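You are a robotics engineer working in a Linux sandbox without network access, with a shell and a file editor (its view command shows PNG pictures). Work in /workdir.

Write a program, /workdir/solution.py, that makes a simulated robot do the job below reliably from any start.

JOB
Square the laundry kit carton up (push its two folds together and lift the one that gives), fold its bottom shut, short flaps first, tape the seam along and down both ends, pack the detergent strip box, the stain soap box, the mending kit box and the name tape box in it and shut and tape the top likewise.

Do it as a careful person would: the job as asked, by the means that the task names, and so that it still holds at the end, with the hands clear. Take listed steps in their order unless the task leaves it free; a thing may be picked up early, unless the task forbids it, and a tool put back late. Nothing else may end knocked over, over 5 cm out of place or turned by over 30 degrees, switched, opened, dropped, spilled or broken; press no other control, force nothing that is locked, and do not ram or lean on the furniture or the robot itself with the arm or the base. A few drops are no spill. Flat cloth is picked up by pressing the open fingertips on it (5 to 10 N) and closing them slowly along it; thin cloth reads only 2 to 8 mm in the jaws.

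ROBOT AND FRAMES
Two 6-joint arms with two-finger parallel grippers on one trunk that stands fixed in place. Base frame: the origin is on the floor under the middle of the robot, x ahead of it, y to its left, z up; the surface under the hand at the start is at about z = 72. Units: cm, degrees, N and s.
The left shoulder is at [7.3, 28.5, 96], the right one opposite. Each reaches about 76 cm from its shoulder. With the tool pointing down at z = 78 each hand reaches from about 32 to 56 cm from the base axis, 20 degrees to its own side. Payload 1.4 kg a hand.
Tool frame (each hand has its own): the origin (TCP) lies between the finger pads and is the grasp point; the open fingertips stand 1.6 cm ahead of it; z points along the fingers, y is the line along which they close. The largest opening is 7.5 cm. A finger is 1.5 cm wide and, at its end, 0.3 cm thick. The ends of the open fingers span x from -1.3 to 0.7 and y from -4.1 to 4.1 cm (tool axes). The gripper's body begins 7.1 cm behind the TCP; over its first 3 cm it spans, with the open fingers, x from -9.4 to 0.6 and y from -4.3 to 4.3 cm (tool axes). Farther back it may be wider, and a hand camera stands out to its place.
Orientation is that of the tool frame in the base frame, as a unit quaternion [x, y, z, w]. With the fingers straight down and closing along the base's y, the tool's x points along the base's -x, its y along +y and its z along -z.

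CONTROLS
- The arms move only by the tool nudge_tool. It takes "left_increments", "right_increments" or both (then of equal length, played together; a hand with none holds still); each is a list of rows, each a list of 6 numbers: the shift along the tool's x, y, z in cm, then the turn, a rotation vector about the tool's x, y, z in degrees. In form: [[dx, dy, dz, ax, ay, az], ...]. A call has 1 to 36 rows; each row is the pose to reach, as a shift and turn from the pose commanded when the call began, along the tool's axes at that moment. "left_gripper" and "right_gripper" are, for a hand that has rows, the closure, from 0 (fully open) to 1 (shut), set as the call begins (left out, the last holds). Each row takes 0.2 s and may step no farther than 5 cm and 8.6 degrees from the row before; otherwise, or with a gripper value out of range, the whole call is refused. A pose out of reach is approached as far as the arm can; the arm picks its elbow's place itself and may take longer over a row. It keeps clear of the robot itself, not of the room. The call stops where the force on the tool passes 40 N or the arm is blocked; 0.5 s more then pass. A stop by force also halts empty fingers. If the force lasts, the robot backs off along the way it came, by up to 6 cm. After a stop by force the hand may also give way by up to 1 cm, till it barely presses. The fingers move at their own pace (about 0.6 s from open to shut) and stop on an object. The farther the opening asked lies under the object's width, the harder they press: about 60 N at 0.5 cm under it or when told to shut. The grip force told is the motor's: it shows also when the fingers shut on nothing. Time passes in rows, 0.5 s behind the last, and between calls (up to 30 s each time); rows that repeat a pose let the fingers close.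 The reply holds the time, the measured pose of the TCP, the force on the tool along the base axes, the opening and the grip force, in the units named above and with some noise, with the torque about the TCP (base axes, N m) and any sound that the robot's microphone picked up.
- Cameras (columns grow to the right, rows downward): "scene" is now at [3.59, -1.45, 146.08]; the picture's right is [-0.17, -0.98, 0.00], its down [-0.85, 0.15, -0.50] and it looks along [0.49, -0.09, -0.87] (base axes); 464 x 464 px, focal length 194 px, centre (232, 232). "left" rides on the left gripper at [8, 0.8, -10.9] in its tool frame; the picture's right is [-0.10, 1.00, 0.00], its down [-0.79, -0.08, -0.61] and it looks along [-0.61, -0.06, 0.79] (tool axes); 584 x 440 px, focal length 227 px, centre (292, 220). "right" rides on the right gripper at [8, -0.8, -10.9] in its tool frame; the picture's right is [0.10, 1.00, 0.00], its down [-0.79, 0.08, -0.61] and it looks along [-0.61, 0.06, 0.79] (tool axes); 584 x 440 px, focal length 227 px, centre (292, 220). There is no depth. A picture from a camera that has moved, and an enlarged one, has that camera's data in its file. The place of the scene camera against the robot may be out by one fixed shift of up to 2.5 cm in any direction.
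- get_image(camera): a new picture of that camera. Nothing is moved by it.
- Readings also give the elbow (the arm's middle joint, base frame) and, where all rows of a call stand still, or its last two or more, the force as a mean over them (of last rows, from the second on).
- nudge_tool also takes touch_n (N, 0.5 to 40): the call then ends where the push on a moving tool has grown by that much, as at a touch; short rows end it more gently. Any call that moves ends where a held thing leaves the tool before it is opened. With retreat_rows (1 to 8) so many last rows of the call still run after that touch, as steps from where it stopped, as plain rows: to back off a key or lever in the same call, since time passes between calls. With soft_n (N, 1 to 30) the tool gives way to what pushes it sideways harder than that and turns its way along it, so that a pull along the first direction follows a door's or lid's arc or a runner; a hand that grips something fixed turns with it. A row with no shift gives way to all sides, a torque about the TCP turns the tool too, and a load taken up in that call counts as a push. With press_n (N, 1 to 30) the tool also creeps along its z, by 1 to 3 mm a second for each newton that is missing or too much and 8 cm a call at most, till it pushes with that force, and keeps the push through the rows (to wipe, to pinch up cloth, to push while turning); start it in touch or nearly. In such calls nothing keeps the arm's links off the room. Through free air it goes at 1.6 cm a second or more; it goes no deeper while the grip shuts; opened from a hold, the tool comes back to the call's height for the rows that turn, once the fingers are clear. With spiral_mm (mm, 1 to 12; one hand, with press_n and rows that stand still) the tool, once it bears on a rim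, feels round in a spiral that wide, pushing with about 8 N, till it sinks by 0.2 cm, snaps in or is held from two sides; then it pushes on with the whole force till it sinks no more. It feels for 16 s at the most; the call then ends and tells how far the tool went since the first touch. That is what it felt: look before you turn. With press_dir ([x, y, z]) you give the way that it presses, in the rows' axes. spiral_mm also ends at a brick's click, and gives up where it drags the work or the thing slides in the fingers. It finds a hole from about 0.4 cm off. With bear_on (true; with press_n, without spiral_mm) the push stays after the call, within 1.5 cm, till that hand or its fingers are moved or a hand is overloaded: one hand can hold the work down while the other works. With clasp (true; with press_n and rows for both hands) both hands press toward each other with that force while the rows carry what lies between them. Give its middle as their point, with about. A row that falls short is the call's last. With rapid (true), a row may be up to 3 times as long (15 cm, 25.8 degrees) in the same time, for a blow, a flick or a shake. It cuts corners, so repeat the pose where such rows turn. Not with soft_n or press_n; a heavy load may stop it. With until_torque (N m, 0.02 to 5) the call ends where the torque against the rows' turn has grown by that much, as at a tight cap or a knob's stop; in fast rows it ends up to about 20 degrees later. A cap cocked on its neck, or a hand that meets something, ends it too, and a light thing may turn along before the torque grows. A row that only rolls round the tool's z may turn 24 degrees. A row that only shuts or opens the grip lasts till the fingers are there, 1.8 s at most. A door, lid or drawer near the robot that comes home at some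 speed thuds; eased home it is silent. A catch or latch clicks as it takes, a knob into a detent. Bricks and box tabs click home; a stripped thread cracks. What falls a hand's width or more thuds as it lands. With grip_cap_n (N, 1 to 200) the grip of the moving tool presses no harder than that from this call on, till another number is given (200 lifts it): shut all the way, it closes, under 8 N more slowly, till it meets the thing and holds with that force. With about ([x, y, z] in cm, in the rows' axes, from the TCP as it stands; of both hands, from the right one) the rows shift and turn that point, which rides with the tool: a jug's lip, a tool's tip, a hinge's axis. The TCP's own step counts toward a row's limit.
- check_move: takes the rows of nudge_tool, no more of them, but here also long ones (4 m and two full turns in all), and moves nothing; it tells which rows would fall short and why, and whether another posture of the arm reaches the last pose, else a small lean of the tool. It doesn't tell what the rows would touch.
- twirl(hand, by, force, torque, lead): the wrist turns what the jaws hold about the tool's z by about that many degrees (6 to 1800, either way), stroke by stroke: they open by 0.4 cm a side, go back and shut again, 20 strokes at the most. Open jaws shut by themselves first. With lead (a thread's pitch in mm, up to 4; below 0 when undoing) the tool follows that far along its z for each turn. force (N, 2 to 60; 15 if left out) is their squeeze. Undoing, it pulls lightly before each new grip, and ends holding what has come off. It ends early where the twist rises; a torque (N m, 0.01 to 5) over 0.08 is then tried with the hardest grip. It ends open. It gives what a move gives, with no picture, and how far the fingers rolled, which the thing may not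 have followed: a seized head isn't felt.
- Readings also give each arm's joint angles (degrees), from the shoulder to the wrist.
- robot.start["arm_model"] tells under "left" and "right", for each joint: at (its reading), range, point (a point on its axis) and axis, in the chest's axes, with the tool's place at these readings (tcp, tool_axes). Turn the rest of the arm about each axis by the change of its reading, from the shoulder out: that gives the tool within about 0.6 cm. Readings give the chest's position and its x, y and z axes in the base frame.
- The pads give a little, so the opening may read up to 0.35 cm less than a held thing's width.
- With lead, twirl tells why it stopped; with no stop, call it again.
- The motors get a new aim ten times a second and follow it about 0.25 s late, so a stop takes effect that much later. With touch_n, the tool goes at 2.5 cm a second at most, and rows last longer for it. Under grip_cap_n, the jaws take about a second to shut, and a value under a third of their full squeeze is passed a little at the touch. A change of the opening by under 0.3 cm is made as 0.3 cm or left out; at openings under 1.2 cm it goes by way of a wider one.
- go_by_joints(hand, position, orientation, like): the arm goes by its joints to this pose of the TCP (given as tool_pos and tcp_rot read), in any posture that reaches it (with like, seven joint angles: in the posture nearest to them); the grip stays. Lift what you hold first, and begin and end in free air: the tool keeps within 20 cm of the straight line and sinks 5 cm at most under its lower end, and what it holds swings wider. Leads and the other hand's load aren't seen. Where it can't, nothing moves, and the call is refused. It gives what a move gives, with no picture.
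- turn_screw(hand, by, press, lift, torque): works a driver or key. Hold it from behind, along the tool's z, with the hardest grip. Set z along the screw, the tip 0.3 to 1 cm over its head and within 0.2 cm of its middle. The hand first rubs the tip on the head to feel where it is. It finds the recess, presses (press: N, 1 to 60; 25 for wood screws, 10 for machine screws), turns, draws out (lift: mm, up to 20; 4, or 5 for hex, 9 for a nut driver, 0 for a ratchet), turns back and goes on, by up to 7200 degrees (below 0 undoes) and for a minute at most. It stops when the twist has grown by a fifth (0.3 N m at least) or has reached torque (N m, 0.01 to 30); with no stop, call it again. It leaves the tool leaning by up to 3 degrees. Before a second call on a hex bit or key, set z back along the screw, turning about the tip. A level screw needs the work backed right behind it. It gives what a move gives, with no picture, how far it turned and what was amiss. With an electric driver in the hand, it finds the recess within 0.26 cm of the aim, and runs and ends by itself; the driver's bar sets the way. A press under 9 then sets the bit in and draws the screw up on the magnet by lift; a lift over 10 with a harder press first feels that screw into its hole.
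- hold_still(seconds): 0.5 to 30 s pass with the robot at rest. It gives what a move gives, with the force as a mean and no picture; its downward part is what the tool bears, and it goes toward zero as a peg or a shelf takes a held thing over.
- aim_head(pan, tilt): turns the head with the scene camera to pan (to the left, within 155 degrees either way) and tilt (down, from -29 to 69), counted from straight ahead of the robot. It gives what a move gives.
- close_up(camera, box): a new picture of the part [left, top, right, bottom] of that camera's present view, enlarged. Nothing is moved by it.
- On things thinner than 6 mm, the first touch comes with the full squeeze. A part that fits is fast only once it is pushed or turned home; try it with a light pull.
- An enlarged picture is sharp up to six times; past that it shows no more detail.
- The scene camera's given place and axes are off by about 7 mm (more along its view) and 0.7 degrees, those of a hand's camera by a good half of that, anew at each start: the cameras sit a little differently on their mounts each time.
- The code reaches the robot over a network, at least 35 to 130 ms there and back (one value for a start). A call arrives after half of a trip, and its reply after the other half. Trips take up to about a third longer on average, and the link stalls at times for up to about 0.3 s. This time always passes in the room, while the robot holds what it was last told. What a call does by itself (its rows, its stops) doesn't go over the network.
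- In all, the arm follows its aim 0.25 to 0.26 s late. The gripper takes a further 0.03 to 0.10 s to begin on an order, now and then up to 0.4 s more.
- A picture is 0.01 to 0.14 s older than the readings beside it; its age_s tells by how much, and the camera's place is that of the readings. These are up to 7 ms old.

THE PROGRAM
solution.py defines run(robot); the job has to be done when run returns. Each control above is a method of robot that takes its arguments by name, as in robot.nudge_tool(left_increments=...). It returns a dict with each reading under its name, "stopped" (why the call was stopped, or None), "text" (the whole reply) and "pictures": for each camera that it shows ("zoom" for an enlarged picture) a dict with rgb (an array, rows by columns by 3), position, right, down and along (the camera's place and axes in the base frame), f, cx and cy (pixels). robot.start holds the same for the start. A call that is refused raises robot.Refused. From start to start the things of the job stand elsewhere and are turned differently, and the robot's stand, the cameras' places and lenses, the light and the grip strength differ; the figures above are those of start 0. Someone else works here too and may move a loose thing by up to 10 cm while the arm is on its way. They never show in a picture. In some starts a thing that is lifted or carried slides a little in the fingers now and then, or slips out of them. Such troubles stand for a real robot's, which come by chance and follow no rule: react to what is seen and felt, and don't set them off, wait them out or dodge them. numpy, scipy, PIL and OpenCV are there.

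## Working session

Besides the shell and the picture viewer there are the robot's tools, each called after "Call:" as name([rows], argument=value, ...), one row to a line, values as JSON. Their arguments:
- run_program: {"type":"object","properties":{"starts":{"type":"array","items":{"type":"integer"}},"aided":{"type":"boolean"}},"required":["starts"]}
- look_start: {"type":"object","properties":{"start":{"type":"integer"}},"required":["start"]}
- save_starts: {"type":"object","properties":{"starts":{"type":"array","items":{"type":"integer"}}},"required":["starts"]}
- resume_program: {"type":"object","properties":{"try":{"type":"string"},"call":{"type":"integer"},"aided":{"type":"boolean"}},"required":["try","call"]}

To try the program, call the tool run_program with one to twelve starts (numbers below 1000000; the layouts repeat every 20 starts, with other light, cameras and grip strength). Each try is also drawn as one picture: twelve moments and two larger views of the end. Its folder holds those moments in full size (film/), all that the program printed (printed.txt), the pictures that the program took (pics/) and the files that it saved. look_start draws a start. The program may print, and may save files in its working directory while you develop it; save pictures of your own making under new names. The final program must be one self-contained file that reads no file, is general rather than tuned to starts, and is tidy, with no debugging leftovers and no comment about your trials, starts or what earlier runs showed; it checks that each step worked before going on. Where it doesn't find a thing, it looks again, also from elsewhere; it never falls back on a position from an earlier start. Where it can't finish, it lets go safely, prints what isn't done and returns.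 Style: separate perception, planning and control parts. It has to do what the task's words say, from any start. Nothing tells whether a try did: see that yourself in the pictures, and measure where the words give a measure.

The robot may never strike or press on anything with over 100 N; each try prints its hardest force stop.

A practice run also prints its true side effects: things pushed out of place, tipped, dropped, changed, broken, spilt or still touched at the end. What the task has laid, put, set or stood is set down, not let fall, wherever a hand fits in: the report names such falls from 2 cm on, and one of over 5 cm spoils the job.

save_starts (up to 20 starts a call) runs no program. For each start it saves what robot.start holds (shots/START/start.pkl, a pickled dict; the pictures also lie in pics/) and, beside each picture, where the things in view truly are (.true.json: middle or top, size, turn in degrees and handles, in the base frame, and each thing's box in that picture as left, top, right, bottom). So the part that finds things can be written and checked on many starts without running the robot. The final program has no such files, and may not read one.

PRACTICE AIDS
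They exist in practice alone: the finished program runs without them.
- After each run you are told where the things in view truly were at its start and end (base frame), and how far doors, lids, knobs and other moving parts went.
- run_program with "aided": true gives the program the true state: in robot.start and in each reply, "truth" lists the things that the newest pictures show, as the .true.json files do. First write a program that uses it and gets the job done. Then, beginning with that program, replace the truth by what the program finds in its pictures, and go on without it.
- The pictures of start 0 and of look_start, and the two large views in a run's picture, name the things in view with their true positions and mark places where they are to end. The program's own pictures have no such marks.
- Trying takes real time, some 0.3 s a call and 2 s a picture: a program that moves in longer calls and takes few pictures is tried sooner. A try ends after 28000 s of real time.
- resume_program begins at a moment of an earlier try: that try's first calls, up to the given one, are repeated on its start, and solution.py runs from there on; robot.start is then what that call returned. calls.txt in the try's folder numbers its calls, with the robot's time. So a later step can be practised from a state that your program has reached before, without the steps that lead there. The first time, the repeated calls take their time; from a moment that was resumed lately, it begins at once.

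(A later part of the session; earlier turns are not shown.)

```bash
cd /workdir; cat lib/i_flaps.py
```

```text
class Folding(Turning):
    """Folding the upper flaps of the standing carton shut, each hand from its own side of the seam."""
    # A fingertip's ways: how far out from the middle and how high over the rim, the tool's lean and the push in N.
    FLARE = ((8.3, 10.0, 36), (8.6, 5.8, 36), (12.0, 5.6, 35), (14.2, 4.8, 33), (15.5, 3.7, 31), (12.5, 6.0, 34), (12.0, 11.0, 36))
    SPLAY = ((7.3, 5.7, 42), (9.0, 5.2, 42), (10.2, 4.6, 42), (6.5, 6.0, 42), (6.5, 11.0, 42))
    SHORT = ((11.2, 5.7, 35), (9.7, 5.2, 33), (8.2, 4.3, 31), (7.0, 2.9, 28), (6.3, 1.2, 26),
             (6.6, -2.0, 22, -1), (7.3, -3.4, 18, -2), (8.3, -4.1, 15, -3), (9.0, -4.5, 13, -4), (9.5, -4.7, 12, -5))
    LONG = ((12.0, 11.0, 34), (11.3, 6.3, 28), (8.8, 6.0, 26), (7.4, 5.5, 28), (6.0, 4.9, 32), (4.6, 4.2, 38), (3.4, 2.8, 44), (2.9, 0.6, 46))

    def seam(self, carton=None):
        """A frame in the middle of the carton's rim, x along the seam and away from the robot."""
        carton = carton or self.carton
        return level(carton['x'], carton['y'], wrapped(carton['yaw'] + 20, 180) - 20, BOARD_Z + carton.rim)

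    def plan_flaps(self, options, steps, at, touch=(), sides=('left', 'right')):
        """For each hand, what gives its poses for some steps; `at(arm, *choice, *step)` is a hand's pose."""
        arms = [self.arms[side] for side in sides]
        tasks = [(options, lambda *c, arm=arm: [at(arm, *c, *step[:3]) for step in steps]) for arm in arms]
        if len(arms) == 2:
            choices = self.plan_both(*tasks, but=[self.carton], touch=touch)
        else:
            choices = [self.plan(*sides, *tasks[0], -2.0, but=[self.carton], avoid=[Cluster(self.other(*sides).balls())])]
        return [lambda *steps, arm=arm, c=c: [at(arm, *c, *step) for step in steps] for arm, c in zip(arms, choices)]

    def plan_shorts(self, steps):
        S, (T, half) = self.seam(), self.carton.changed(**{'long+': -12, 'long-': -12}).parts()
        squaring = np.clip(0.17 * (90 - self.carton['spread']), -2.5, 2.5)

        def at(arm, yaw, tilt, out, height, lean, push=0.0, down=0.0):
            R, (out, height) = rot(Y, tilt * arm.way) @ tool_down(-arm.way * yaw, lean), (np.resize(v, 2)[int(arm.way < 0)] for v in (out, height))
            tip = [-arm.way * out, arm.way * np.interp(height, (-3.5, 1, 4.5, 5.7), (2.8, 0, squaring, squaring - 0.8)), height - 0.4]
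            return arm.kin.straining(S @ tip_at(R, tip), push * arm.way * S[:3, 0] - down * Z)

        return self.plan_flaps(variants((85, 72, 98, 60), (0, 7, -7, 14)), steps, at, [Block(T[i], half[i]) for i in (5, 7)])

    def over_long(self, arm, yaw, along, out, height, lean, push=0.0, down=0.0):
        S = self.seam()
        T = S @ tip_at(tool_down(-arm.way * yaw, lean), [along, arm.way * out, height])
        return arm.kin.straining(T, -push * arm.way * S[:3, 1] - down * Z)

    def plan_longs(self, steps):
        return self.plan_flaps(variants((80, 65, 95, 50), (0, -2, 2)), steps, self.over_long)

    def approach(self, left, right, steps):
        """Bring both fingertips over the carton and down to where they begin their push."""
        self.go_both(*left(steps[0]), *right(steps[0]), 0.0)
        self.confirm(self.carton)
        self.move(*left(steps[1]), *right(steps[1]), speed=8)

    def flare(self, plan, steps, seconds):
        """Bend two opposite flaps outward."""
        left, right = plan(steps)
        self.approach(left, right, steps)
        self.march(left(*steps[2:5]), right(*steps[2:5]))
        self.wait(seconds)
        self.move(left(*steps[5:]), right(*steps[5:]), speed=8)

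    def flare_longs(self):
        """Take the long flaps out of the short ones' way."""
        leaning = np.clip(max(self.carton['long+'], self.carton['long-']), 0, 40)
        out, height = min(4.4, HALF[1] - FLAP * sin(leaning) - 1.2), FLAP * cos(leaning) - 1.7
        self.flare(self.plan_longs, ((out, 10.5, 42), (out, height, 42)) + self.SPLAY, 3)
        self.carton = self.carton.changed(**{'long+': -12, 'long-': -12})

    def open_wide(self):
        """Flare all four flaps, to let a hand in between them."""
        self.flare_longs()
        self.flare(self.plan_shorts, self.FLARE, 5)
        self.find_flaps(-28, -12)

    def give_way(self):
        """Take both fingertips off flaps that do not fold."""
        away = unit((self.left.tip - self.right.tip) * (1, 1, 0))
        self.move(*([shifted(arm.pose, arm.way * out * away + up * Z) for out, up in ((0.5, 0), (3, 1.5), (3, 9))] for arm in self.arms.values()), speed=8)
        return False

    def fold_shorts(self, packed):
        """Fold the short flaps far past the level, so that they stay there; False if they jam.

        In the packed carton the far one goes only as far as the goods, and is held there for longer."""
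        ends = ('short-', 'short+')[::1 if self.seam()[:3, 0] @ self.carton.foot[:3, 0] > 0 else -1]
        flared = np.radians([max(0.0, -self.carton[name]) for name in ends])
        out = 13.5 + FLAP * np.sin(flared)
        start = (out + 0.4, 10.0, 36), (out, FLAP * np.cos(flared) - 1.85, 36)
        left, right = self.plan_shorts(start + self.SHORT)
        self.approach(left, right, start)
        self.servo(*left(start[1]), *right(start[1]), tries=1)
        if not self.march(left(*self.SHORT[:5]), right(*self.SHORT[:5])):
            return self.give_way()
        if packed:
            self.move(right=right(*self.SHORT[5:7]), speed=2, touch_n=6)
            self.move(right=shifted(self.right.aim, -0.7 * Z), speed=2)
        if not self.move(left(*self.SHORT[5:]), None if packed else right(*self.SHORT[5:]), speed=3, hold=2, touch_n=24):
            for _ in range(1 + 2 * packed):
                self.wait(20)
        leaving = (7.4, -3.0, 19), (7.0, 0, 25), (7.0, 4, 30), (7.0, 11, 40)
        ways = [way(leaving[int(arm.tip[2] - self.seam()[2, 3] > -2.7)], *leaving[1:]) for arm, way in ((self.left, left), (self.right, right))]
        self.move(*ways, speed=7)
        return True

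    def fold_longs(self):
        """Fold both long flaps at once and press their creases; False if they are held up by the short ones."""
        left, right = self.plan_longs(self.LONG)
        self.approach(left, right, self.LONG)
        if not self.march(left(*self.LONG[2:7]), right(*self.LONG[2:7])):
            return self.give_way()
        self.move(left(*self.LONG[7:]), right(*self.LONG[7:]), speed=4)
        self.move(left((2.9, 0.4, 46, 0, 10)), right((2.9, 0.4, 46, 0, 10)), speed=2)
        self.wait(20)
        leaving = (3.3, 2.6, 44), (5, 6, 44), (9, 12, 40)
        self.move(left(*leaving), right(*leaving), speed=8)
        return True

    def find_flaps(self, short, long, span=4.0, turn=10.0):
        """Find the carton, whose upper flaps are expected at about these angles, and the angles that they have."""
        expected = self.carton.changed(spread=90, **dict(zip(Carton.UPPER, (short, long) * 2)))
        views = self.watch(expected)
        carton = search(expected, views, span, turn, 1.0)[0]
        for _ in range(2):
            for part, name in ((5, 'long+'), (7, 'long-')):
                carton = scan(carton, name, np.arange(-45, 92, 5), views, part, self.board)
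            covered = short > 80 or min(carton['long+'], carton['long-']) > 35
            for part, name in ((4, 'short+'), (6, 'short-')):
                carton = scan(carton, name, np.arange(5 if covered else 95, -75, -5), views, part, self.board)
                if covered and quality(carton, views, 0.35, parts=[part]) < 0.7:
                    carton = carton.changed(**{name: 90})
            free = [name for name in Carton.UPPER if name[0] == 'l' or carton[name] < 70] + ['spread'] * (carton.stance == 'stilts' and long < 20)
            carton, rating = fitted(carton, views, 1.5, 5, self.loose([self.carton]), **dict.fromkeys(free, 6))
        self.carton = carton
        if rating < 0.5:
            self.find_carton(carton, **dict.fromkeys(free, 6))

    def fold_shut(self, packed):
        """Fold the short flaps and then the long ones."""
        place = self.work_place()
        if packed:
            self.find_flaps(-28, -15)
        for attempt in range(5):
            self.shift_to(*place, self.carton['yaw'] + wrapped(-26 - self.carton['yaw'], 180), (5, 14))
            if attempt or max(self.carton['long+'], self.carton['long-']) > -4:
                self.flare_longs()
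            self.find_flaps(90 if self.fold_shorts(packed) else 0, -12)
            if min(self.carton['short+'], self.carton['short-']) > 80:
                self.find_flaps(90, 52 if self.fold_longs() else 0)
                if min(self.carton['long+'], self.carton['long-']) > 35 and min(self.carton['short+'], self.carton['short-']) > 60:
                    return
        raise Failed('the flaps do not fold shut')
```

```bash
cd /workdir; cat lib/m_job.py; cat lib/f_cell.py
```

```text
# ======================================================================================
# The job
# ======================================================================================

class Job(Packing):
    """The steps in their order, each begun afresh after an upset."""

    def __init__(self, robot):
        super().__init__(robot)
        self.home = None
        self.steps = [('find the things', self.begin),
                      ('square the carton up', self.square_up),
                      ('stand it on its top flaps', self.stand),
                      ('fold the bottom shut', lambda: self.fold_shut(False)),
                      ('tape the bottom', self.tape),
                      ('turn the carton over', lambda: self.turn_over(self.work_place())),
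                      ('pack the four boxes', self.fill),
                      ('fold the top shut', lambda: self.fold_shut(True)),
                      ('tape the top', self.tape),
                      ('put the tape gun back', lambda: self.move_gun(self.home))]

    def persist(self, step, *arguments):
        for self.upsets in range(5):
            try:
                return step(*arguments)
            except Upset as upset:
                print(f'{upset}; trying again')
                self.let_go()
                self.find_again()
        raise Failed('it went wrong too often')

    def let_go(self):
        """Lift the hands, and put what they hold back where they took it."""
        self.move(*(shifted(arm.pose, 5 * Z * (arm.busy or arm.held is not None)) for arm in self.arms.values()), speed=8)
        for side, arm in self.arms.items():
            arm.busy, arm.astray = False, True
        for side, arm in self.arms.items():
            thing = arm.held
            if thing is not None and arm.load is not None:
                try:
                    self.lay_gun(thing) if isinstance(thing, Gun) else self.set_down(side, thing)
                except Upset as upset:
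                    print(upset)
            if arm.held is not None:
                below = (arm.pose @ inv(arm.hold))[:, 3]
                fallen = thing.changed(x=below[0], y=below[1])
                if isinstance(thing, Gun):
                    self.gun = fallen
                else:
                    self.packets[thing.name] = fallen
                self.release(side, OPEN, arm.aim)

    def find_again(self):
        if self.carton.stance == 'lying' and not self.carton['short+']:
            self.find_tube(self.carton, 10, 20)
        else:
            self.find_carton(self.carton, 8, 20)

    def begin(self):
        self.survey()
        self.home = self.gun.changed()

    def stand(self):
        if self.carton['spread'] < 80:
            self.square_up()
        self.stand_up(self.work_place())

    def tape(self):
        spot = self.taping_spot()
        rack = self.gun_place(spot)
        if self.carton.stance == 'upright':
            rack = self.gun.changed()
        yaw = self.carton['yaw'] + wrapped(spot['yaw'] - self.carton['yaw'], 180)
        print('  tape', round(spot['x']), round(spot['y']), spot['yaw'], np.round(self.taping_room(spot)[0], 1), np.round(list(rack.values.values())))
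        for turn in (0, -180):
            self.persist(self.tape_end, spot, yaw + turn, rack)

    def fill(self):
        side, spot = self.packing_spot()
        print('  fill', side, round(spot['x']), round(spot['y']), spot['yaw'])
        self.persist(self.shift_to, spot['x'], spot['y'], self.carton['yaw'] + wrapped(spot['yaw'] - self.carton['yaw'], 180))
        if self.carton['short+'] > -15:
            self.persist(self.open_wide)
        for name in Packet.KINDS:
            if name in self.packets:
                self.persist(self.pack, name, side, spot)

    def work(self):
        try:
            while self.steps:
                self.persist(self.steps[0][1])
                del self.steps[0]
        except Failed as failure:
            print(f'Stopped: {failure}. Not done: ' + '; '.join(name for name, _ in self.steps) + '.')
            self.let_go()


# ======================================================================================
# The work cell: where things are, looking at them and moving among them
# ======================================================================================

class Cell(Rig):
    """The robot together with what it knows of its surroundings."""

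    def __init__(self, robot):
        super().__init__(robot)
        self.board, self.carton, self.gun, self.packets = None, None, None, {}
        self.margin, self.upsets = 4.0, 0
        self.scene_error = np.zeros(6)
        self.lenses = {'scene': View(robot.start['pictures']['scene'])}
        for side, arm in self.arms.items():
            far_off = shifted(arm.pose, 200 * Z)
            own = limbs(arm.balls() + [0, 0, 200, 0])[:3]
            self.lenses[side] = View(robot.start['pictures'][side], own, far_off @ arm.mount)

    # ---- planning

    def loose(self, but=()):
        return [thing for thing in (self.carton, self.gun, *self.packets.values())
                if thing is not None and not any(thing is skipped for skipped in but)]

    def obstacles(self, but=()):
        return fences(self.board.foot, self.margin) + [
            Cluster(placed(thing.foot, Gun.BALLS)) if isinstance(thing, Gun) else Block(*thing.bounds())
            for thing in self.loose(but)]

    def ranked(self, side, options, way, opening=0.0, but=(), touch=(), avoid=(), load=None):
        arm, chance = self.arms[side], np.random.default_rng(self.upsets)
        options = [(cost + 0.5 * self.upsets * chance.uniform(), choice) for cost, choice in options]
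        return choose(arm.kin, options, way, opening, self.obstacles(but) + list(avoid), touch, arm.load if load is None else load)

    def plan(self, side, options, way, least=-0.5, **limits):
        """The option for which the poses `way(*option)` leave one arm the most room."""
        _, left, choice, _ = self.ranked(side, options, way, **limits)[0]
        if left < least:
            raise Failed(f'the {side} arm has no room for its next move')
        return choice

    def rank_both(self, left, right, opening=0.0, **limits):
        """The room left and the best options for two arms at once; each is given as (options, way)."""
        ranked = [self.ranked(side, *task, opening=opening, **limits) for side, task in (('left', left), ('right', right))]
        return choose_pair([self.left.kin, self.right.kin], ranked, opening)

    def plan_both(self, left, right, least=-0.5, **limits):
        left, *choices = self.rank_both(left, right, **limits)
        if left < least:
            raise Failed('the arms have no room for their next move')
        return choices

    # ---- moving

    def go(self, side, goal, opening=None, but=(), **options):
        """Take one hand to a pose through free air."""
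        arm = self.arms[side]
        opening = opening if arm.load is None else None
        width = arm.width if opening is None else max(opening, arm.width)
        for _ in range(4):
            self.settle(side)
            start, end = arm.kin.solve(arm.aim), arm.kin.solve(goal)
            if arm.kin.margin(end) < -3:
                raise Failed(f'the {side} hand cannot reach where it is needed')
            avoid = self.obstacles(but) + [Block(self.board.foot, [60, 60, 0.01]), Cluster(self.other(side).balls())]
            postures, left = route(arm.kin, arm.q if np.isnan(start).any() else start, end, width, avoid, arm.load)
            needed = arm.kin.balls(np.linspace(arm.q, end, 5), width, arm.load)
            if (left < 0.5 or avoid[-1].distance(needed[-1]) < 1) and self.make_way(self.other(side).side, needed):
                continue
            why = self.follow(side, postures, goal, grip=None if opening is None else {side: opening}, **options)
            if not why:
                return
            if 'other' not in why or not self.make_way(self.other(side).side, needed, 10):
                if self.move(**{side: shifted(arm.pose, 3 * Z)}, speed=8):
                    self.get_free(side)
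        raise Upset(f'the {side} arm is blocked')

    def get_free(self, side):
        """Take an arm that cannot go on to a near posture with more room."""
        arm = self.arms[side]
        q = arm.q + np.random.default_rng(self.upsets).normal(size=(600, 6)) * [8, 8, 10, 12, 14, 10]
        free = room(arm.kin, q, arm.width, self.obstacles() + [Cluster(self.other(side).balls())], load=arm.load)
        sinking = np.maximum(arm.pose[2, 3] - arm.kin.forward(q)[:, 2, 3], 0)
        for i in np.argsort(0.03 * np.abs(q - arm.q).sum(1) + sinking - np.minimum(free, 4))[:6]:
            if self.jump(side, arm.kin.forward(q[i])):
                return

    def go_both(self, left, right, opening=None, **options):
        """Take both hands to their poses, together if the straight ways are free."""
        goals = {'left': left, 'right': right}
        for side in goals:
            self.settle(side)
        ways = {side: np.linspace(arm.kin.solve(arm.aim), arm.kin.solve(goals[side]), 24) for side, arm in self.arms.items()}
        balls = {side: arm.kin.balls(ways[side], OPEN, arm.load) for side, arm in self.arms.items()}
        rooms = [room(arm.kin, ways[side], OPEN, self.obstacles(), load=arm.load) for side, arm in self.arms.items()]
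        if all(r.min() > min(2.5, r[0] - 0.3, r[-1] - 0.3) for r in rooms + [apart(balls['left'], balls['right']) - 1]):
            n = max(2, int(max(np.abs(way[-1] - way[0]).max() for way in ways.values()) / 5.5) + 2)
            rows = {side: list(arm.kin.forward(np.linspace(ways[side][0], ways[side][-1], n)[1:-1])) + [goals[side]]
                    for side, arm in self.arms.items()}
            grip = {side: opening for side, arm in self.arms.items() if opening is not None and arm.load is None}
            if not self.move(**rows, **{'speed': 22, 'spin': 42, 'grip': grip, **options}):
                return
        first = max(self.arms, key=lambda side: apart(balls[side][-1], self.other(side).balls()))
        for side in (first, self.other(first).side):
            self.go(side, goals[side], opening, **options)

    def make_way(self, side, balls, wanted=5.0):
        """Move an idle arm off the space that the other one needs; True if it moved."""
        arm, needed = self.arms[side], Cluster(np.reshape(balls, (-1, 4)))
        if arm.busy or needed.distance(arm.balls()) > wanted - 1:
            return False
        self.settle(side)
        chance = np.random.default_rng(2)
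        q = chance.uniform([-60, -45, 50, 10, 55, -60], [60, 30, 135, 78, 125, 60], (1500, 6))
        q[:, 0] += arm.kin.STRAIGHT[0] + 20 * arm.way * -arm.kin.signs[0]
        avoid = self.obstacles() + [Cluster(self.other(side).balls())]
        free = room(arm.kin, q, arm.width, avoid, load=arm.load)
        q, free = q[free > 2], free[free > 2]
        if not len(q):
            return False
        merit = np.minimum(needed.distance(arm.kin.balls(q, arm.width, arm.load)), wanted + 2) + np.minimum(free, 4)
        best = q[np.argmax(merit - 0.02 * np.abs(q - arm.q).sum(1))]
        return not self.follow(side, route(arm.kin, arm.q, best, arm.width, avoid, arm.load)[0], arm.kin.forward(best))

    # ---- looking

    def view_of(self, camera, picture):
        robot = []
        for side, arm in self.arms.items():
            balls = arm.balls()
            robot += limbs(balls)[:3 if side == camera else None] + ([] if arm.load is None else [balls[-len(arm.load):]])
        if camera == 'scene':
            view = View(picture, robot, corrected(camera_pose(picture), self.scene_error))
        else:
            view = View(picture, robot, self.arms[camera].pose @ self.arms[camera].mount)
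            view.posture = self.arms[camera].q
        view.camera = camera
        return view

    def view(self, camera):
        return self.view_of(camera, self.call('get_image', camera=camera)['pictures'][camera])

    def overview(self, points, spare=6.0):
        """The part of the scene camera's picture round some points, enlarged; None if they lie outside it."""
        lens = self.lenses['scene']
        pixels = lens.project(points, corrected(lens.T, self.scene_error))
        low, high = pixels.min(0), pixels.max(0)
        half = min(max((high - low).max() / 2 + spare * lens.scale(points.mean(0)), 45), lens.size.min() / 2)
        middle = np.clip((low + high) / 2, half, lens.size - half)
        if np.abs(middle - (low + high) / 2).max() > half:
            return None
        box = [int(n) for n in (*(middle - half), *(middle + half))]
        return self.view_of('scene', self.call('close_up', camera='scene', box=box)['pictures']['zoom'])

    def glance(self, shape, spare=6.0):
        """Views of a shape from where the cameras are now."""
        views, (T, half) = [self.overview(shape.corners(), spare)], shape.bounds()
        points = apply(T, np.vstack([CORNERS, 0.5 * CORNERS]) * half)
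        for side, arm in self.arms.items():
            lens = self.lenses[side]
            if lens.look_up(lens.clear, lens.project(points, arm.pose @ arm.mount)).mean() > 0.25:
                views.append(self.view(side))
        return [view for view in views if view is not None]

    def vantage(self, side, points, unlike=(), avoid=(), **where):
        """A pose from which a hand sees the points, near its present one and unlike the given postures."""
        arm = self.arms[side]
        q, merit = vantages(arm.kin, arm.mount, self.lenses[side], points, self.obstacles() + list(avoid), **where)
        if not len(q):
            return None
        merit -= 0.004 * np.abs(q - arm.q).sum(1)
        for taken in unlike:
            merit -= 4 * np.exp(-np.sum(((q - taken) / [22, 30, 30, 30, 22, 45]) ** 2, 1))
        return arm.kin.forward(q[np.argmax(merit)])

    def look_from(self, side, points, **where):
        other = self.other(side)
        T = self.vantage(side, points, avoid=[Cluster(other.balls() + [0, 0, 0, 1])], **where)
        if T is None:
            self.make_way(other.side, np.column_stack([points + 15 * Z, np.full(len(points), 10)]))
            T = self.vantage(side, points, avoid=[Cluster(other.balls())], **where)
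        if T is not None:
            self.go(side, T, OPEN, hold=2)
        return self.view(side)

    def back_off(self, shape, elsewhere=False):
        """Take both hands to where they see a shape and do not hide it from the scene camera."""
        T, half = shape.bounds()
        points, eye = apply(T, CORNERS * (half + [2, 2, 0])), self.lenses['scene'].T[:3, 3]
        sight = Cluster(np.array([[*(T[:3, 3] * (1 - s) + eye * s), 9 * (1 - s)] for s in np.linspace(0.15, 0.8, 8)]))
        goals, avoid = {}, [sight]
        for side in ('right', 'left'):
            arm = self.arms[side]
            goal = self.vantage(side, points, [arm.q] * elsewhere, avoid, near=30, far=52, steep=45)
            goals[side] = arm.aim if goal is None else goal
            avoid.append(Cluster(arm.kin.balls(arm.kin.solve(goals[side]), OPEN) + [0, 0, 0, 1]))
        self.go_both(**goals, opening=OPEN, hold=2)

    def watch(self, shape, elsewhere=False):
        self.back_off(shape, elsewhere)
        return self.glance(shape, 10)

    def confirm(self, thing):
        """Look once more just before touching a thing, in case someone has moved it."""
        views, others = self.glance(thing, 12), self.loose([thing])
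        here = quality(thing, views, 0.7, others)
        if here < 0.75:
            found = search(search(thing, views, 11, 25, thing.SPACING * 1.3, others=others)[0], views, 1.5, 6, 0.5, others=others)[0]
            there = quality(found, views, 0.7, others)
            print('  confirm', thing.name, round(here, 2), round(there, 2), np.round(gap(found.foot, thing.foot), 1), len(views))
            if gap(found.foot, thing.foot)[0] > 2 and there > max(here + 0.12, 0.5):
                thing.values.update(found.values)
                raise Upset(f'the {thing.name} has been moved')

    def patch(self, x, y, half_x, half_y, height=0.0):
        """Points over a part of the board."""
        return apply(self.board.foot, [[x + i * half_x, y + j * half_y, height] for i in (-1, 0, 1) for j in (-1, 0, 1)])

    def find_carton(self, expected, span=5.0, turn=12.0, **doubts):
        """Look at the carton, from more places if need be, and fit it; returns the views."""
        self.carton, views = expected, []
        for attempt in range(3):
            views += self.watch(expected, elsewhere=attempt > 0)
            found, rating = fitted(expected, views, span + 5 * attempt, turn + 15 * attempt, self.loose([expected]), **doubts)
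            if rating > 0.5:
                self.carton = found
                return views
        raise Failed('the carton is not seen as it should be')

    def find_stance(self, stances, **doubts):
        """Find the carton in one of several stances, the first of which is expected."""
        self.carton, views = stances[0], []
        for attempt in range(3):
            views += self.watch(stances[0], elsewhere=attempt > 0)
            fits = []
            for stance in stances:
                fits.append(fitted(stance, views, 9 + 4 * attempt, 20 + 20 * attempt, self.loose([stances[0]]), **doubts))
                if fits[0][1] > 0.7:
                    break
            found, rating = max(fits, key=lambda fit: fit[1])
            if rating > 0.5:
                self.carton = found
                return
        raise Failed('the carton is not seen as it should be')

    # ---- the first survey

    def survey(self):
        """Find the board and the things on it, and calibrate the arms and cameras on them."""
        views = [self.view_of(camera, picture) for camera, picture in self.robot.start['pictures'].items()]
        carton = search(Carton(36, -12, 70, 'lying', spread=2), views, (22, 16), 50, 3, 2.5)[0]
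        carton = search(carton, views, 4, 8, 1.5, 2)[0]
        board = search(Board(carton['x'], carton['y'], carton['yaw'] - 90), views, (8, 0), 24, 2, 2, [carton])[0]
        self.board, self.carton = board, Carton(carton['x'], carton['y'], carton['yaw'], 'stilts')
        self.gun = Gun(*apply(board.foot, [3, -33, 0])[:2], board['yaw'])
        views = []
        for side, places in (('right', ((0, 0, 14, 20), (0, 0, 12, 18), (0, 6, 14, 18), (0, -8, 14, 16), (0, -26, 15, 18))),
                             ('left', ((0, 0, 14, 20), (0, 0, 12, 18), (0, -3, 14, 18), (0, 12, 14, 16), (2, 30, 16, 16)))):
            for place in places:
                if side == 'right' and not views:
                    self.make_way('left', np.column_stack([self.patch(-6, -6, 8, 10, 25), np.full(9, 8)]))
                taken = [view.posture for view in views if view.camera == side]
                views.append(self.look_from(side, self.patch(*place), unlike=taken, near=28, far=48))
        self.board, self.carton = self.calibrate(board, carton, views)
        self.margin = 0.0
        self.back_off(self.carton)
        self.calibrate_scene()
        self.gun = None
        views.append(self.view('scene'))
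        self.gun = self.find(Gun(*apply(self.board.foot, [3, -30, 0])[:2], self.board['yaw']), 'right', (12, 14), 45, views)
        for name in Packet.KINDS:
            guess = Packet(*apply(self.board.foot, [3, 30, 0])[:2], self.board['yaw'], name)
            self.packets[name] = self.find(guess, 'left', (22, 18), 90, views[-3:])

    def find(self, guess, side, span, turn, views):
        """Find a thing in some views or, failing that, in fresh ones of one hand."""
        others = [thing for thing in self.loose() if thing.COLOURS != guess.COLOURS]
        found, best = guess, 0.0
        for attempt in range(4):
            fit, rating = fitted(guess, views, span, turn, others)
            if rating > best:
                found, best = fit, rating
            if best > 0.5 or (attempt and best > 0.35):
                return found
            wide = guess.foot @ pose(p=[0, 0, 1]), np.append(np.broadcast_to(span, 2) * 0.7, 1)
            points = apply(wide[0], CORNERS * wide[1]) if attempt % 2 or best < 0.2 else found.corners()
            taken = [view.posture for view in views if view.camera == side]
            views = views[-2:] + [self.look_from(side, points, unlike=taken, near=24, far=44)]
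        raise Failed(f'the {guess.name} is not found')

    def calibrate(self, board, carton, views):
        """Fit the joints' offsets, the cameras' mounts, the board and the carton to many views at once."""
        place = dict(x=5, y=5, yaw=8)
        spreads = np.tile([1.2, 1.5, 1.5, 3, 2, 2, 0.25, 0.25, 0.25, 0.3, 0.3, 0.3], 2)
        for _ in range(2):
            carton = search(carton, views, 12, 20, 2, 2)[0]
        board = search(board, views, (6, 8), 10, 1.5, 2, [carton])[0]
        for slack, reaches in ((4, (24, 20, 16, 12, 9, 6, 4)), (1, (12, 8, 6, 4, 3)), (1, (5, 3, 2, 2))):
            if slack == 1:
                aside = apply(inv(board.foot), carton.foot[:3, 3])[1]
                centred = dict(zip('xy', apply(board.foot, [0, aside, 0])))
                board = search(board.changed(**centred), views, (0, 5), 0, 0.5, 0.5, [carton])[0]
            for view in views:
                points, axes, _ = self.arms[view.camera].kin.chain(view.posture)
                view.coupling = np.zeros((6, 24))
                own = view.coupling[:, :12] if view.camera == 'left' else view.coupling[:, 12:]
                own[:3, :6], own[3:, :6] = np.radians(np.cross(axes, view.T[:3, 3] - points)).T, axes.T
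                own[:3, 6:9] = own[3:, 9:] = view.T[:3, :3]
                view.doubt = np.array([0.1, 0.1, 0.1, 0.25, 0.25, 0.25]) * slack
            (board, carton), common, _ = refine([board, carton], [place, place], views, reaches, common=spreads)
            for arm, own in zip((self.left, self.right), common.reshape(2, 12)):
                arm.calibrate(own[:6], pose(spun(own[9:]), own[6:9]))
                for view in views:
                    if view.camera == arm.side:
                        view.posture = view.posture + own[:6]
                        view.T = arm.kin.forward(view.posture) @ arm.mount
            spreads = spreads * 0.4
        for view in views:
            view.doubt = View.DOUBT
        return board, carton

    def calibrate_scene(self):
        """Find how far the scene camera is off, from where it sees the board and the flat carton."""
        view = self.overview(self.carton.corners(), 25)
        seen = search(search(self.carton, [view], 6, 4, 1.2, 1.5)[0], [view], 1.2, 2, 0.4, 0.8)[0]
        guess = np.append(self.carton.foot[:3, 3] - seen.foot[:3, 3], [0, 0, 0])
        view.doubt = np.array([1.5, 1.5, 1.5, 0.7, 0.7, 0.7])
        self.scene_error = refine([self.board, self.carton], [{}, {}], [view], (10, 8, 6, 4, 3, 2), errors=guess)[2][0]
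```

```bash
cd /workdir; cat lib/c_see.py; cat t2.py
```

```text
# ======================================================================================
# Perception: pictures, and models fitted to their edges
# ======================================================================================

def band(value, low, high, soft):
    return np.clip(np.minimum(value - low, high - value) / soft + 0.5, 0, 1)


def camera_pose(picture):
    return pose(squared(np.column_stack([picture['right'], picture['down'], picture['along']])), picture['position'])


def hidden(eye, points, T, half):
    """Which points lie behind one of some boxes, seen from the eye."""
    origin = (eye - T[:, :3, 3])[:, None] @ T[:, :3, :3]
    way = unit(points - eye) @ T[:, :3, :3] + 1e-9
    a, b = (0.03 - half[:, None] - origin) / way, (half[:, None] - 0.03 - origin) / way
    enter, leave = np.minimum(a, b).max(-1), np.maximum(a, b).min(-1)
    return ((enter < leave) & (enter > 0) & (enter < np.linalg.norm(points - eye, axis=-1) - 0.25)).any(0)


class View:
    """A picture with its camera; `robot` lists clusters of balls that may hide things."""
    TURNS = 16
    DOUBT = np.array([0.2, 0.2, 0.2, 0.4, 0.4, 0.4])

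    def __init__(self, picture, robot=(), T=None):
        self.rgb = np.ascontiguousarray(picture['rgb'], dtype=np.uint8)
        self.T = camera_pose(picture) if T is None else T
        self.f, self.centre = picture['f'], np.array([picture['cx'], picture['cy']]) - 0.5
        self.size = np.array(self.rgb.shape[1::-1])
        self.tone = cv2.GaussianBlur(np.log(self.rgb.astype(np.float32) + 40), (0, 0), 0.7)
        grid = np.stack(np.meshgrid(*(np.arange(1.5, n, 4) for n in self.size)), -1)
        covered = hidden(self.T[:3, 3], self.T[:3, 3] + 500 * self.rays(grid.reshape(-1, 2)), PLATFORM.T[None], PLATFORM.half[None])
        self.clear = cv2.resize((~covered).reshape(grid.shape[:2]).astype(np.uint8), self.rgb.shape[1::-1])
        for balls in robot:
            self.blot(balls)
        self.clear = cv2.erode(self.clear, np.ones((7, 7), np.uint8), borderValue=0)
        self.doubt = self.DOUBT
        self.coupling = None
        self.cache, self.maps = {}, {}

    def blot(self, balls):
        ring = np.array([[cos(a), sin(a), 0] for a in range(0, 360, 30)])
        p = apply(inv(self.T), balls[:, :3])
        ahead = p[:, 2] > 1.5
        if ahead.any():
            p = (p[ahead, None] + ring * balls[ahead, 3, None, None] * 1.1).reshape(-1, 3)
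            pixels = np.clip(p[:, :2] / p[:, 2:] * self.f + self.centre, -4000, 4000)
            cv2.fillConvexPoly(self.clear, cv2.convexHull(pixels.astype(np.int32)), 0)

    def project(self, points, T=None):
        p = apply(inv(self.T if T is None else T), points)
        return p[..., :2] / np.maximum(p[..., 2:], 1e-3) * self.f + self.centre

    def look_up(self, image, pixels, *layer):
        u = np.clip(np.rint(pixels), 0, self.size - 1).astype(int)
        return image[(*layer, u[..., 1], u[..., 0])]

    def rays(self, pixels):
        d = (np.asarray(pixels, float) - self.centre) / self.f
        return unit(np.concatenate([d, np.ones(d.shape[:-1] + (1,))], -1)) @ self.T[:3, :3].T

    def shows(self, points):
        """Which points are in the picture and not behind the robot."""
        return self.look_up(self.clear, self.project(points)) > 0

    def scale(self, point):
        """Pixels per cm at a point."""
        return self.f / max(np.linalg.norm(np.asarray(point) - self.T[:3, 3]), 5.0)

    def colour(self, names):
        """For each pixel, how well it has one of the named colours (0 to 1)."""
        if 'hsv' not in self.cache:
            rgb = cv2.GaussianBlur(self.rgb.astype(np.float32), (0, 0), 0.8) + 1
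            top = rgb.max(-1)
            grey = rgb[(rgb.min(-1) > 0.75 * top) & (top > 35) & (top < 245)]
            if len(grey) > 500:
                rgb /= np.median(grey / grey.mean(1, keepdims=True), 0)
            self.cache['hsv'] = cv2.split(cv2.cvtColor(rgb / 255, cv2.COLOR_RGB2HSV))
        hue, sat, val = self.cache['hsv']
        for name in names:
            if name not in self.cache:
                (h0, h1), sats, vals = PALETTE[name]
                self.cache[name] = (band((hue - h0 + 20) % 360 - 20, 0, h1 - h0, 5) if h1 > h0 else 1) * \
                    band(sat, *sats, 0.08) * band(val, *vals, 0.06)
        return np.max([self.cache[name] for name in names], 0)

    def evidence(self, colours, reach):
        """Maps (0 to 255), one for each way that an outline's outside can face, of an edge within `reach` pixels that has
        the colours on its inside; the last map is that of the colours."""
        key = (colours, reach)
        if key not in self.maps:
            if 'edges' not in self.cache:
                gx, gy = (cv2.Sobel(self.tone, cv2.CV_32F, i, 1 - i, scale=0.125) for i in (1, 0))
                xx, yy, xy = (gx * gx).sum(-1), (gy * gy).sum(-1), (gx * gy).sum(-1)
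                size = np.sqrt((xx - yy) ** 2 + 4 * xy * xy) + 1e-9
                self.cache['edges'] = np.clip((np.sqrt(size) - 0.012) / 0.05, 0, 1), (xx - yy) / size, 2 * xy / size
            strength, c2, s2 = self.cache['edges']
            inside, maps = self.colour(colours), []
            disc = cv2.getStructuringElement(cv2.MORPH_ELLIPSE, (2 * reach + 1,) * 2)
            for angle in np.arange(self.TURNS) * 360 / self.TURNS:
                fitting = np.clip((c2 * cos(2 * angle) + s2 * sin(2 * angle) - 0.6) / 0.25, 0, 1)
                behind = np.roll(inside, (round(3 * sin(angle)), round(3 * cos(angle))), (0, 1))
                edges = cv2.blur((strength * fitting * behind).astype(np.float32), (3, 3))
                maps.append(cv2.blur(cv2.dilate(np.minimum(1.5 * edges, 1), disc), (reach | 1,) * 2))
            self.maps = {**dict(list(self.maps.items())[-1:]), key: (255 * np.array(maps + [inside])).astype(np.uint8)}
        return self.maps[key]

    def edges(self, pixels, normals, reach):
        """How far along each normal the nearest clear edge lies, and how clear it is."""
        steps = np.arange(-reach - 2, reach + 3, dtype=np.float32)
        across = pixels[:, None] + normals[:, None] * steps[:, None]
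        profile = 0
        for side in (-2.5, -1.2, 0, 1.2, 2.5):
            grid = (across + side * normals[:, None, ::-1] * [1, -1]).astype(np.float32)
            profile = profile + cv2.remap(self.tone, grid, None, cv2.INTER_LINEAR, borderMode=cv2.BORDER_REPLICATE) / 5
        slope = np.linalg.norm(profile[:, 2:] - profile[:, :-2], axis=-1) / 2
        a, b, c = slope[:, :-2], slope[:, 1:-1], slope[:, 2:]
        clear = np.clip(b - 0.008, 0, None) / (b + 0.04) * ((b >= a) & (b > c))
        best = np.arange(len(pixels)), np.argmax(clear * np.exp(-(steps[2:-2] / reach) ** 2), 1)
        fine = (a[best] - c[best]) / (2 * np.minimum(a[best] + c[best] - 2 * b[best], -1e-6))
        return steps[2:-2][best[1]] + np.clip(fine, -0.5, 0.5), clear[best]


PALETTE = {'dark': ((0, 0), (-1, 0.3), (-1, 0.52)),
           'card': ((22, 48), (0.27, 0.8), (0.1, 2)),
           'amber': ((20, 44), (0.62, 2), (0.12, 2)),
           'red': ((340, 372), (0.22, 2), (0.15, 2)),
           'yellow': ((43.5, 66), (0.33, 2), (0.15, 2)),
           'teal': ((165, 198), (0.22, 2), (0.1, 2)),
           'blue': ((208, 240), (0.28, 2), (0.12, 2))}

BOX_EDGES = [(axis, (axis + 1) % 3, (axis + 2) % 3, a, b) for axis in range(3) for a in (-1, 1) for b in (-1, 1)]


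class Outline:
    """Points on the edges and faces of a shape that a view shows; they ride on the shape's parts."""

    def __init__(self, shape, view, others=(), spacing=1.0, whole=False):
        T, half = shape.parts()
        eye, step = view.T[:3, 3], shape.SPACING * spacing
        rings, edges, faces = shape.rings(), [], []
        for i in set(range(len(T))) - {ring[0] for ring in rings}:
            local, h = apply(inv(T[i]), eye), half[i]
            for k, m, n, a, b in BOX_EDGES:
                facing = int(a * local[m] > h[m]) + int(b * local[n] > h[n])
                if h[k] > 0.5 and (facing == 1 or (facing == 2 and min(h[m], h[n]) > 0.5)):
                    count = max(1, round(2 * h[k] / step))
                    rows = np.zeros((count, 10))
                    rows[:, 1 + k] = (np.arange(count) + 0.5) / count * 2 * (h[k] - 0.2) - (h[k] - 0.2)
                    rows[:, 0], rows[:, 1 + m], rows[:, 1 + n], rows[:, 4 + k] = i, a * h[m], b * h[n], 1
                    rows[:, 7 + m], rows[:, 7 + n] = a * h[m], b * h[n]
                    edges.append(rows)
            k = int(np.argmin(h))
            grid = np.array([[a, b] for a in (-0.7, 0, 0.7) for b in (-0.7, 0, 0.7)])
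            faces.append(np.column_stack([np.full(9, i), np.insert(grid, k, np.sign(local[k]), 1) * h]))
        for i, height, radius in rings:
            angles = np.linspace(0, 360, round(6.3 * radius / step), endpoint=False)
            edges.append([[i, radius * cos(a), radius * sin(a), height, -sin(a), cos(a), 0, cos(a), sin(a), 0] for a in angles])
        hiding = [np.concatenate(each) for each in zip((T, half), *(other.parts() for other in others))]

        def visible(rows):
            points = self.on(T, rows)
            return rows[~hidden(eye, points, *hiding) & (whole | view.shows(points))]

        self.edge, self.face = visible(np.vstack(edges)), visible(np.vstack(faces))
        self.points, self.inner = self.on(T, self.edge), self.on(T, self.face)
        turn = T[self.edge[:, 0].astype(int), :3, :3]
        self.along, self.out = ((turn @ self.edge[:, k:k + 3, None])[..., 0] for k in (4, 7))
        self.pixels = view.project(self.points)
        self.normals = self.facing(view, self.points, self.along, unit(self.out))

    @staticmethod
    def on(T, rows):
        T = T[rows[:, 0].astype(int)]
        return (T[:, :3, :3] @ rows[:, 1:4, None])[..., 0] + T[:, :3, 3]

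    @staticmethod
    def facing(view, points, along, out):
        pixels = view.project(points)
        normals = unit((view.project(points + 0.1 * along) - pixels + 1e-9)[..., ::-1] * [1, -1])
        return normals * np.where(((view.project(points + 0.1 * out) - pixels) * normals).sum(-1, keepdims=True) < 0, -1, 1)


def agreement(shape, views, within, shifts=np.zeros((1, 3)), others=(), spacing=1.5, parts=None):
    """For each shift of a shape, the evidence summed over its visible points, and their number."""
    total, count = np.zeros(len(shifts)), np.zeros(len(shifts))
    for view in views:
        line = Outline(shape, view, others, spacing, whole=True)
        reach = int(np.clip(2 ** round(math.log2(within * view.scale(shape.foot[:3, 3]))), 1, 16))
        maps = view.evidence(shape.COLOURS, reach)
        turn = np.rint(np.arctan2(line.normals[:, 1], line.normals[:, 0]) * View.TURNS / (2 * np.pi)).astype(int) % View.TURNS
        layers, points = np.concatenate([turn, np.full(len(line.inner), View.TURNS)]), np.vstack([line.points, line.inner])
        if parts is not None:
            chosen = np.isin(np.concatenate([line.edge[:, 0], line.face[:, 0]]), parts)
            layers, points = layers[chosen], points[chosen]
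        pixels = view.project(points + shifts[:, None])
        seen = view.look_up(view.clear, pixels)
        total += (view.look_up(maps, pixels, layers) * seen).sum(1) / 255
        count += seen.sum(1)
    return total, count


def quality(shape, views, within=0.25, others=(), parts=None):
    """The mean evidence for a shape where it stands."""
    total, count = agreement(shape, views, within, others=others, spacing=1.0, parts=parts)
    return float(total[0] / (count[0] + 8))


def search(shape, views, span, turn, step, within=None, others=(), keep=1):
    """The likeliest places for a shape within `span` cm (along its own x and y) and `turn` degrees of where it is."""
    axes = [np.linspace(-s, s, 2 * math.ceil(s / step) + 1) for s in np.broadcast_to(span, 2)]
    shifts = np.stack([*np.meshgrid(*axes), np.zeros((len(axes[1]), len(axes[0])))], -1).reshape(-1, 3) @ shape.foot[:3, :3].T
    radius = np.linalg.norm(shape.bounds()[1][:2])
    yaws = shape['yaw'] + np.linspace(-turn, turn, 2 * math.ceil(math.radians(turn) * radius / step / 1.5) + 1)
    merit = []
    for yaw in yaws:
        total, count = agreement(shape.changed(yaw=yaw), views, within or 0.7 * step, shifts, others, 2.0)
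        merit.append(total - 0.35 * count)
    merit, found = np.array(merit), []
    for _ in range(keep):
        i, j = np.unravel_index(np.argmax(merit), merit.shape)
        found.append(shape.changed(x=shape['x'] + shifts[j, 0], y=shape['y'] + shifts[j, 1], yaw=yaws[i]))
        near = np.hypot(np.radians(yaws - yaws[i])[:, None] * radius / 1.5, np.linalg.norm(shifts - shifts[j], axis=1))
        merit[near < 2.5 * step] = -np.inf
    return found


def corrected(T, error):
    """A camera's pose after a shift and a turn, both along the base's axes."""
    return pose(spun(error[3:]) @ T[:3, :3], T[:3, 3] + error[:3])


def refine(shapes, doubts, views, reaches=(8, 6, 4, 3, 2), others=(), common=(), errors=None):
    """Fit shapes to the edges in the views, each camera giving way within its doubt.

    `doubts` names each shape's free parameters with their spreads. `common` holds the spreads of errors that act on
    the cameras through their `coupling`. Returns the shapes, those errors and each camera's whole error."""
    free = [(i, name, spread) for i, doubt in enumerate(doubts) for name, spread in doubt.items()]
    spreads = np.concatenate([[spread for *_, spread in free], common] + [view.doubt for view in views])
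    shared, n = slice(len(free), len(free) + len(common)), len(spreads)
    maps = np.zeros((len(views), 6, n))
    for v, view in enumerate(views):
        maps[v, :, shared.stop + 6 * v:shared.stop + 6 * v + 6] = np.eye(6)
        if len(common):
            maps[v, :, shared] = view.coupling
    change, given = np.zeros(n), [view.T for view in views]
    if errors is not None:
        change[shared.stop:] = np.ravel(errors)

    def moved():
        now = [shape.changed() for shape in shapes]
        for (i, name, _), amount in zip(free, change):
            now[i].values[name] += amount
        return now

    for reach in reaches:
        now = moved()
        nudged = [now[i].changed(**{name: now[i][name] + 0.05}).parts()[0] for i, name, _ in free]
        rows, offsets, weights = [np.zeros((0, n))], [[]], [[]]
        for view, T, to_camera in zip(views, given, maps):
            view.T = corrected(T, to_camera @ change)
            for i, shape in enumerate(now):
                line = Outline(shape, view, [*now[:i], *now[i + 1:], *others])
                if not len(line.points):
                    continue

                def slope(points):
                    return ((view.project(points) - line.pixels) * line.normals).sum(-1) / 0.05

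                turns = np.cross(math.radians(0.05) * np.eye(3)[:, None], line.points - view.T[:3, 3])
                J = np.vstack([slope(line.points - 0.05 * np.eye(3)[:, None]), slope(line.points - turns)]).T @ to_camera
                for k in range(len(free)):
                    if free[k][0] == i:
                        J[:, k] = slope(Outline.on(nudged[k], line.edge))
                offset, clear = view.edges(line.pixels, line.normals, reach)
                own = view.look_up(view.colour(shape.COLOURS), line.pixels + line.normals * (offset[:, None] - 2.5))
                rows.append(J)
                offsets.append(offset)
                weights.append(clear * (0.15 + 0.85 * own))
            view.T = T
        J, offset, weight, step = np.vstack(rows), np.concatenate(offsets), np.concatenate(weights), np.zeros(n)
        for scale in (1.0, 0.6, 0.35, 0.3):
            width = max(scale * reach, 0.8)
            w = weight / (1 + ((offset - J @ step) / width) ** 2) ** 2 / (2 + width * width)
            step = np.linalg.solve((J.T * w) @ J + np.diag(spreads ** -2.0), (J.T * w) @ offset - change / spreads ** 2)
        change += step
    return moved(), change[shared], maps @ change


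def unexplained(tries, part, view, board):
    """For shapes that differ in one part, how much of their colour shows beside each, where the board should."""
    T, half = (np.array(each) for each in zip(*(shape.parts() for shape in tries)))
    points = np.vstack([apply(at, half[0, part] * np.linspace([-0.8, 0, 0.7], [0.8, 0, 0.7], 4)) for at in T[:, part]])
    eye = view.T[:3, 3]
    floor = eye + (points - eye) * (BOARD_Z - eye[2]) / np.minimum(points[:, 2:] - eye[2], -0.1)
    backed = (np.abs(apply(inv(board.foot), floor)) < board.parts()[1] + Z).all(1) & view.shows(points)
    colour = view.look_up(view.colour(tries[0].COLOURS), view.project(points)) * backed
    return np.array([colour @ ~hidden(eye, floor, at, size + 0.3) for at, size in zip(T, half)])


def scan(shape, name, values, views, part=None, board=None):
    """The shape with that value of one parameter which the views bear out best; it may be judged by one part alone."""
    tries = [shape.changed(**{name: value}) for value in values]
    sums = [agreement(each, views, 0.35, spacing=1.0, parts=part and [part]) for each in tries]
    merit = np.array([total[0] - 0.4 * count[0] for total, count in sums])
    if part:
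        merit -= sum(unexplained(tries, part, view, board) for view in views)
    return tries[int(np.argmax(merit))]


def taped(lid, views):
    """The share of the far half of a shut lid's seam on which a band unlike the card is seen, on both flaps."""
    points = apply(lid, [[[x, y, PLY] for y in (-0.9, 0.9, -6, -5.2, -4.5, 4.5, 5.2, 6)] for x in np.linspace(1.5, 10.3, 12)])
    seen = np.zeros(len(points), bool)
    for view in views:
        lab = cv2.cvtColor(cv2.GaussianBlur(view.rgb, (0, 0), 1), cv2.COLOR_RGB2LAB)
        colours = view.look_up(lab, view.project(points)) * [0.4, 1, 1]
        contrast = np.linalg.norm(colours[:, :2] - np.median(colours[:, 2:], 1, keepdims=True), axis=-1)
        seen |= (contrast.min(1) > 5.5) & view.shows(points).all(1)
    return seen.mean()


def fitted(shape, views, span, turn, others=(), **doubts):
    """A shape found within `span` cm and `turn` degrees of where it is expected, and the quality of the fit."""
    step = min(1.6, 1.6 * shape.SPACING)
    shape = search(shape, views, span, turn, step, others=others)[0]
    shape = search(shape, views, step, min(turn, 8), step / 3, others=others)[0]
    given = [view.T for view in views]
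    (shape,), _, errors = refine([shape], [dict(x=1, y=1, yaw=4, **doubts)], views, (6, 5, 4, 3, 2), others)
    for view, error in zip(views, errors):
        view.T = corrected(view.T, error)
    rating = quality(shape, views, others=others)
    for view, T in zip(views, given):
        view.T = T
    return shape, rating
exec(open('dry.py').read())
src=open('/workdir/lib/dbg.py').read(); exec(src[src.index('def true_frame'):src.index('def show')])
for run in sorted(glob.glob('runs/105_*'))+['runs/104_start21']:
    fs=sorted(glob.glob(run+'/v*s.pkl')); last=None
    for f in fs:
        n=int(f[-8:-5]); names=[f[:-4],f'{run}/v{n+1:03d}l',f'{run}/v{n+2:03d}r']
        if not all(os.path.exists(x+'.pkl') for x in names): continue
        ds=[pickle.load(open(x+'.pkl','rb')) for x in names]
        class G: truth=ds[0]['truth']
        C=true_frame(G)
        if C is None or abs(C[2,0])<.99 or min(np.linalg.norm(d['T'][:3,3]-C[:3,3]) for d in ds[1:])<27: continue
        end='top' if C[2,0]>0 else 'bottom'; A={k.split()[1]:t['now'] for k,t in G.truth.items() if k.endswith(end+' flap')}
        if len(A)<4 or max(A['front'],A['back'])>20 or max(A['front'],A['back'])>-5: continue
        key=tuple(np.round(np.array(list(A.values()))/10))
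        if key==last: continue
        last=key; V=[load(x) for x in names]; board=Board(**ds[0]['board'])
        c=Carton(**ds[0]['carton'][0],stance=ds[0]['carton'][1]).changed(spread=90,**dict(zip(Carton.UPPER,(90,-12)*2)))
        c=search(c,V,4,10,1.0)[0]
        for part,name in ((5,'long+'),(7,'long-')): c=scan(c,name,np.arange(-45,92,5),V,part,board)
        c,r=fitted(c,V,1.5,5,**{'long+':6,'long-':6})
        s=f"{run[-6:]} {n} {end[0]} r={r:.2f}"
        for part,name,sg in ((4,'short+',1),(6,'short-',-1)):
            t=A['left' if C[:3,1]@c.foot[:3,0]*sg>0 else 'right']; vals=np.arange(110,-75,-5)
            tries=[c.changed(**{name:v}) for v in vals]; sums=[agreement(e,V,.35,spacing=1.,parts=[part]) for e in tries]
            m=np.array([a[0]-.4*b[0] for a,b in sums])-sum(unexplained(tries,part,v,board) for v in V); q=np.array([a[0]/(b[0]+8) for a,b in sums])
            i=np.argmax(np.where(vals>=80,m,-99)); j=np.argmax(np.where(vals<=5,m,-99))
            s+=f" | true {t:4.0f} shut {vals[i]:3d} {m[i]:3.0f} {q[i]:.2f} open {vals[j]:3d} {m[j]:3.0f} {q[j]:.2f}"
        print(s,flush=True)
```

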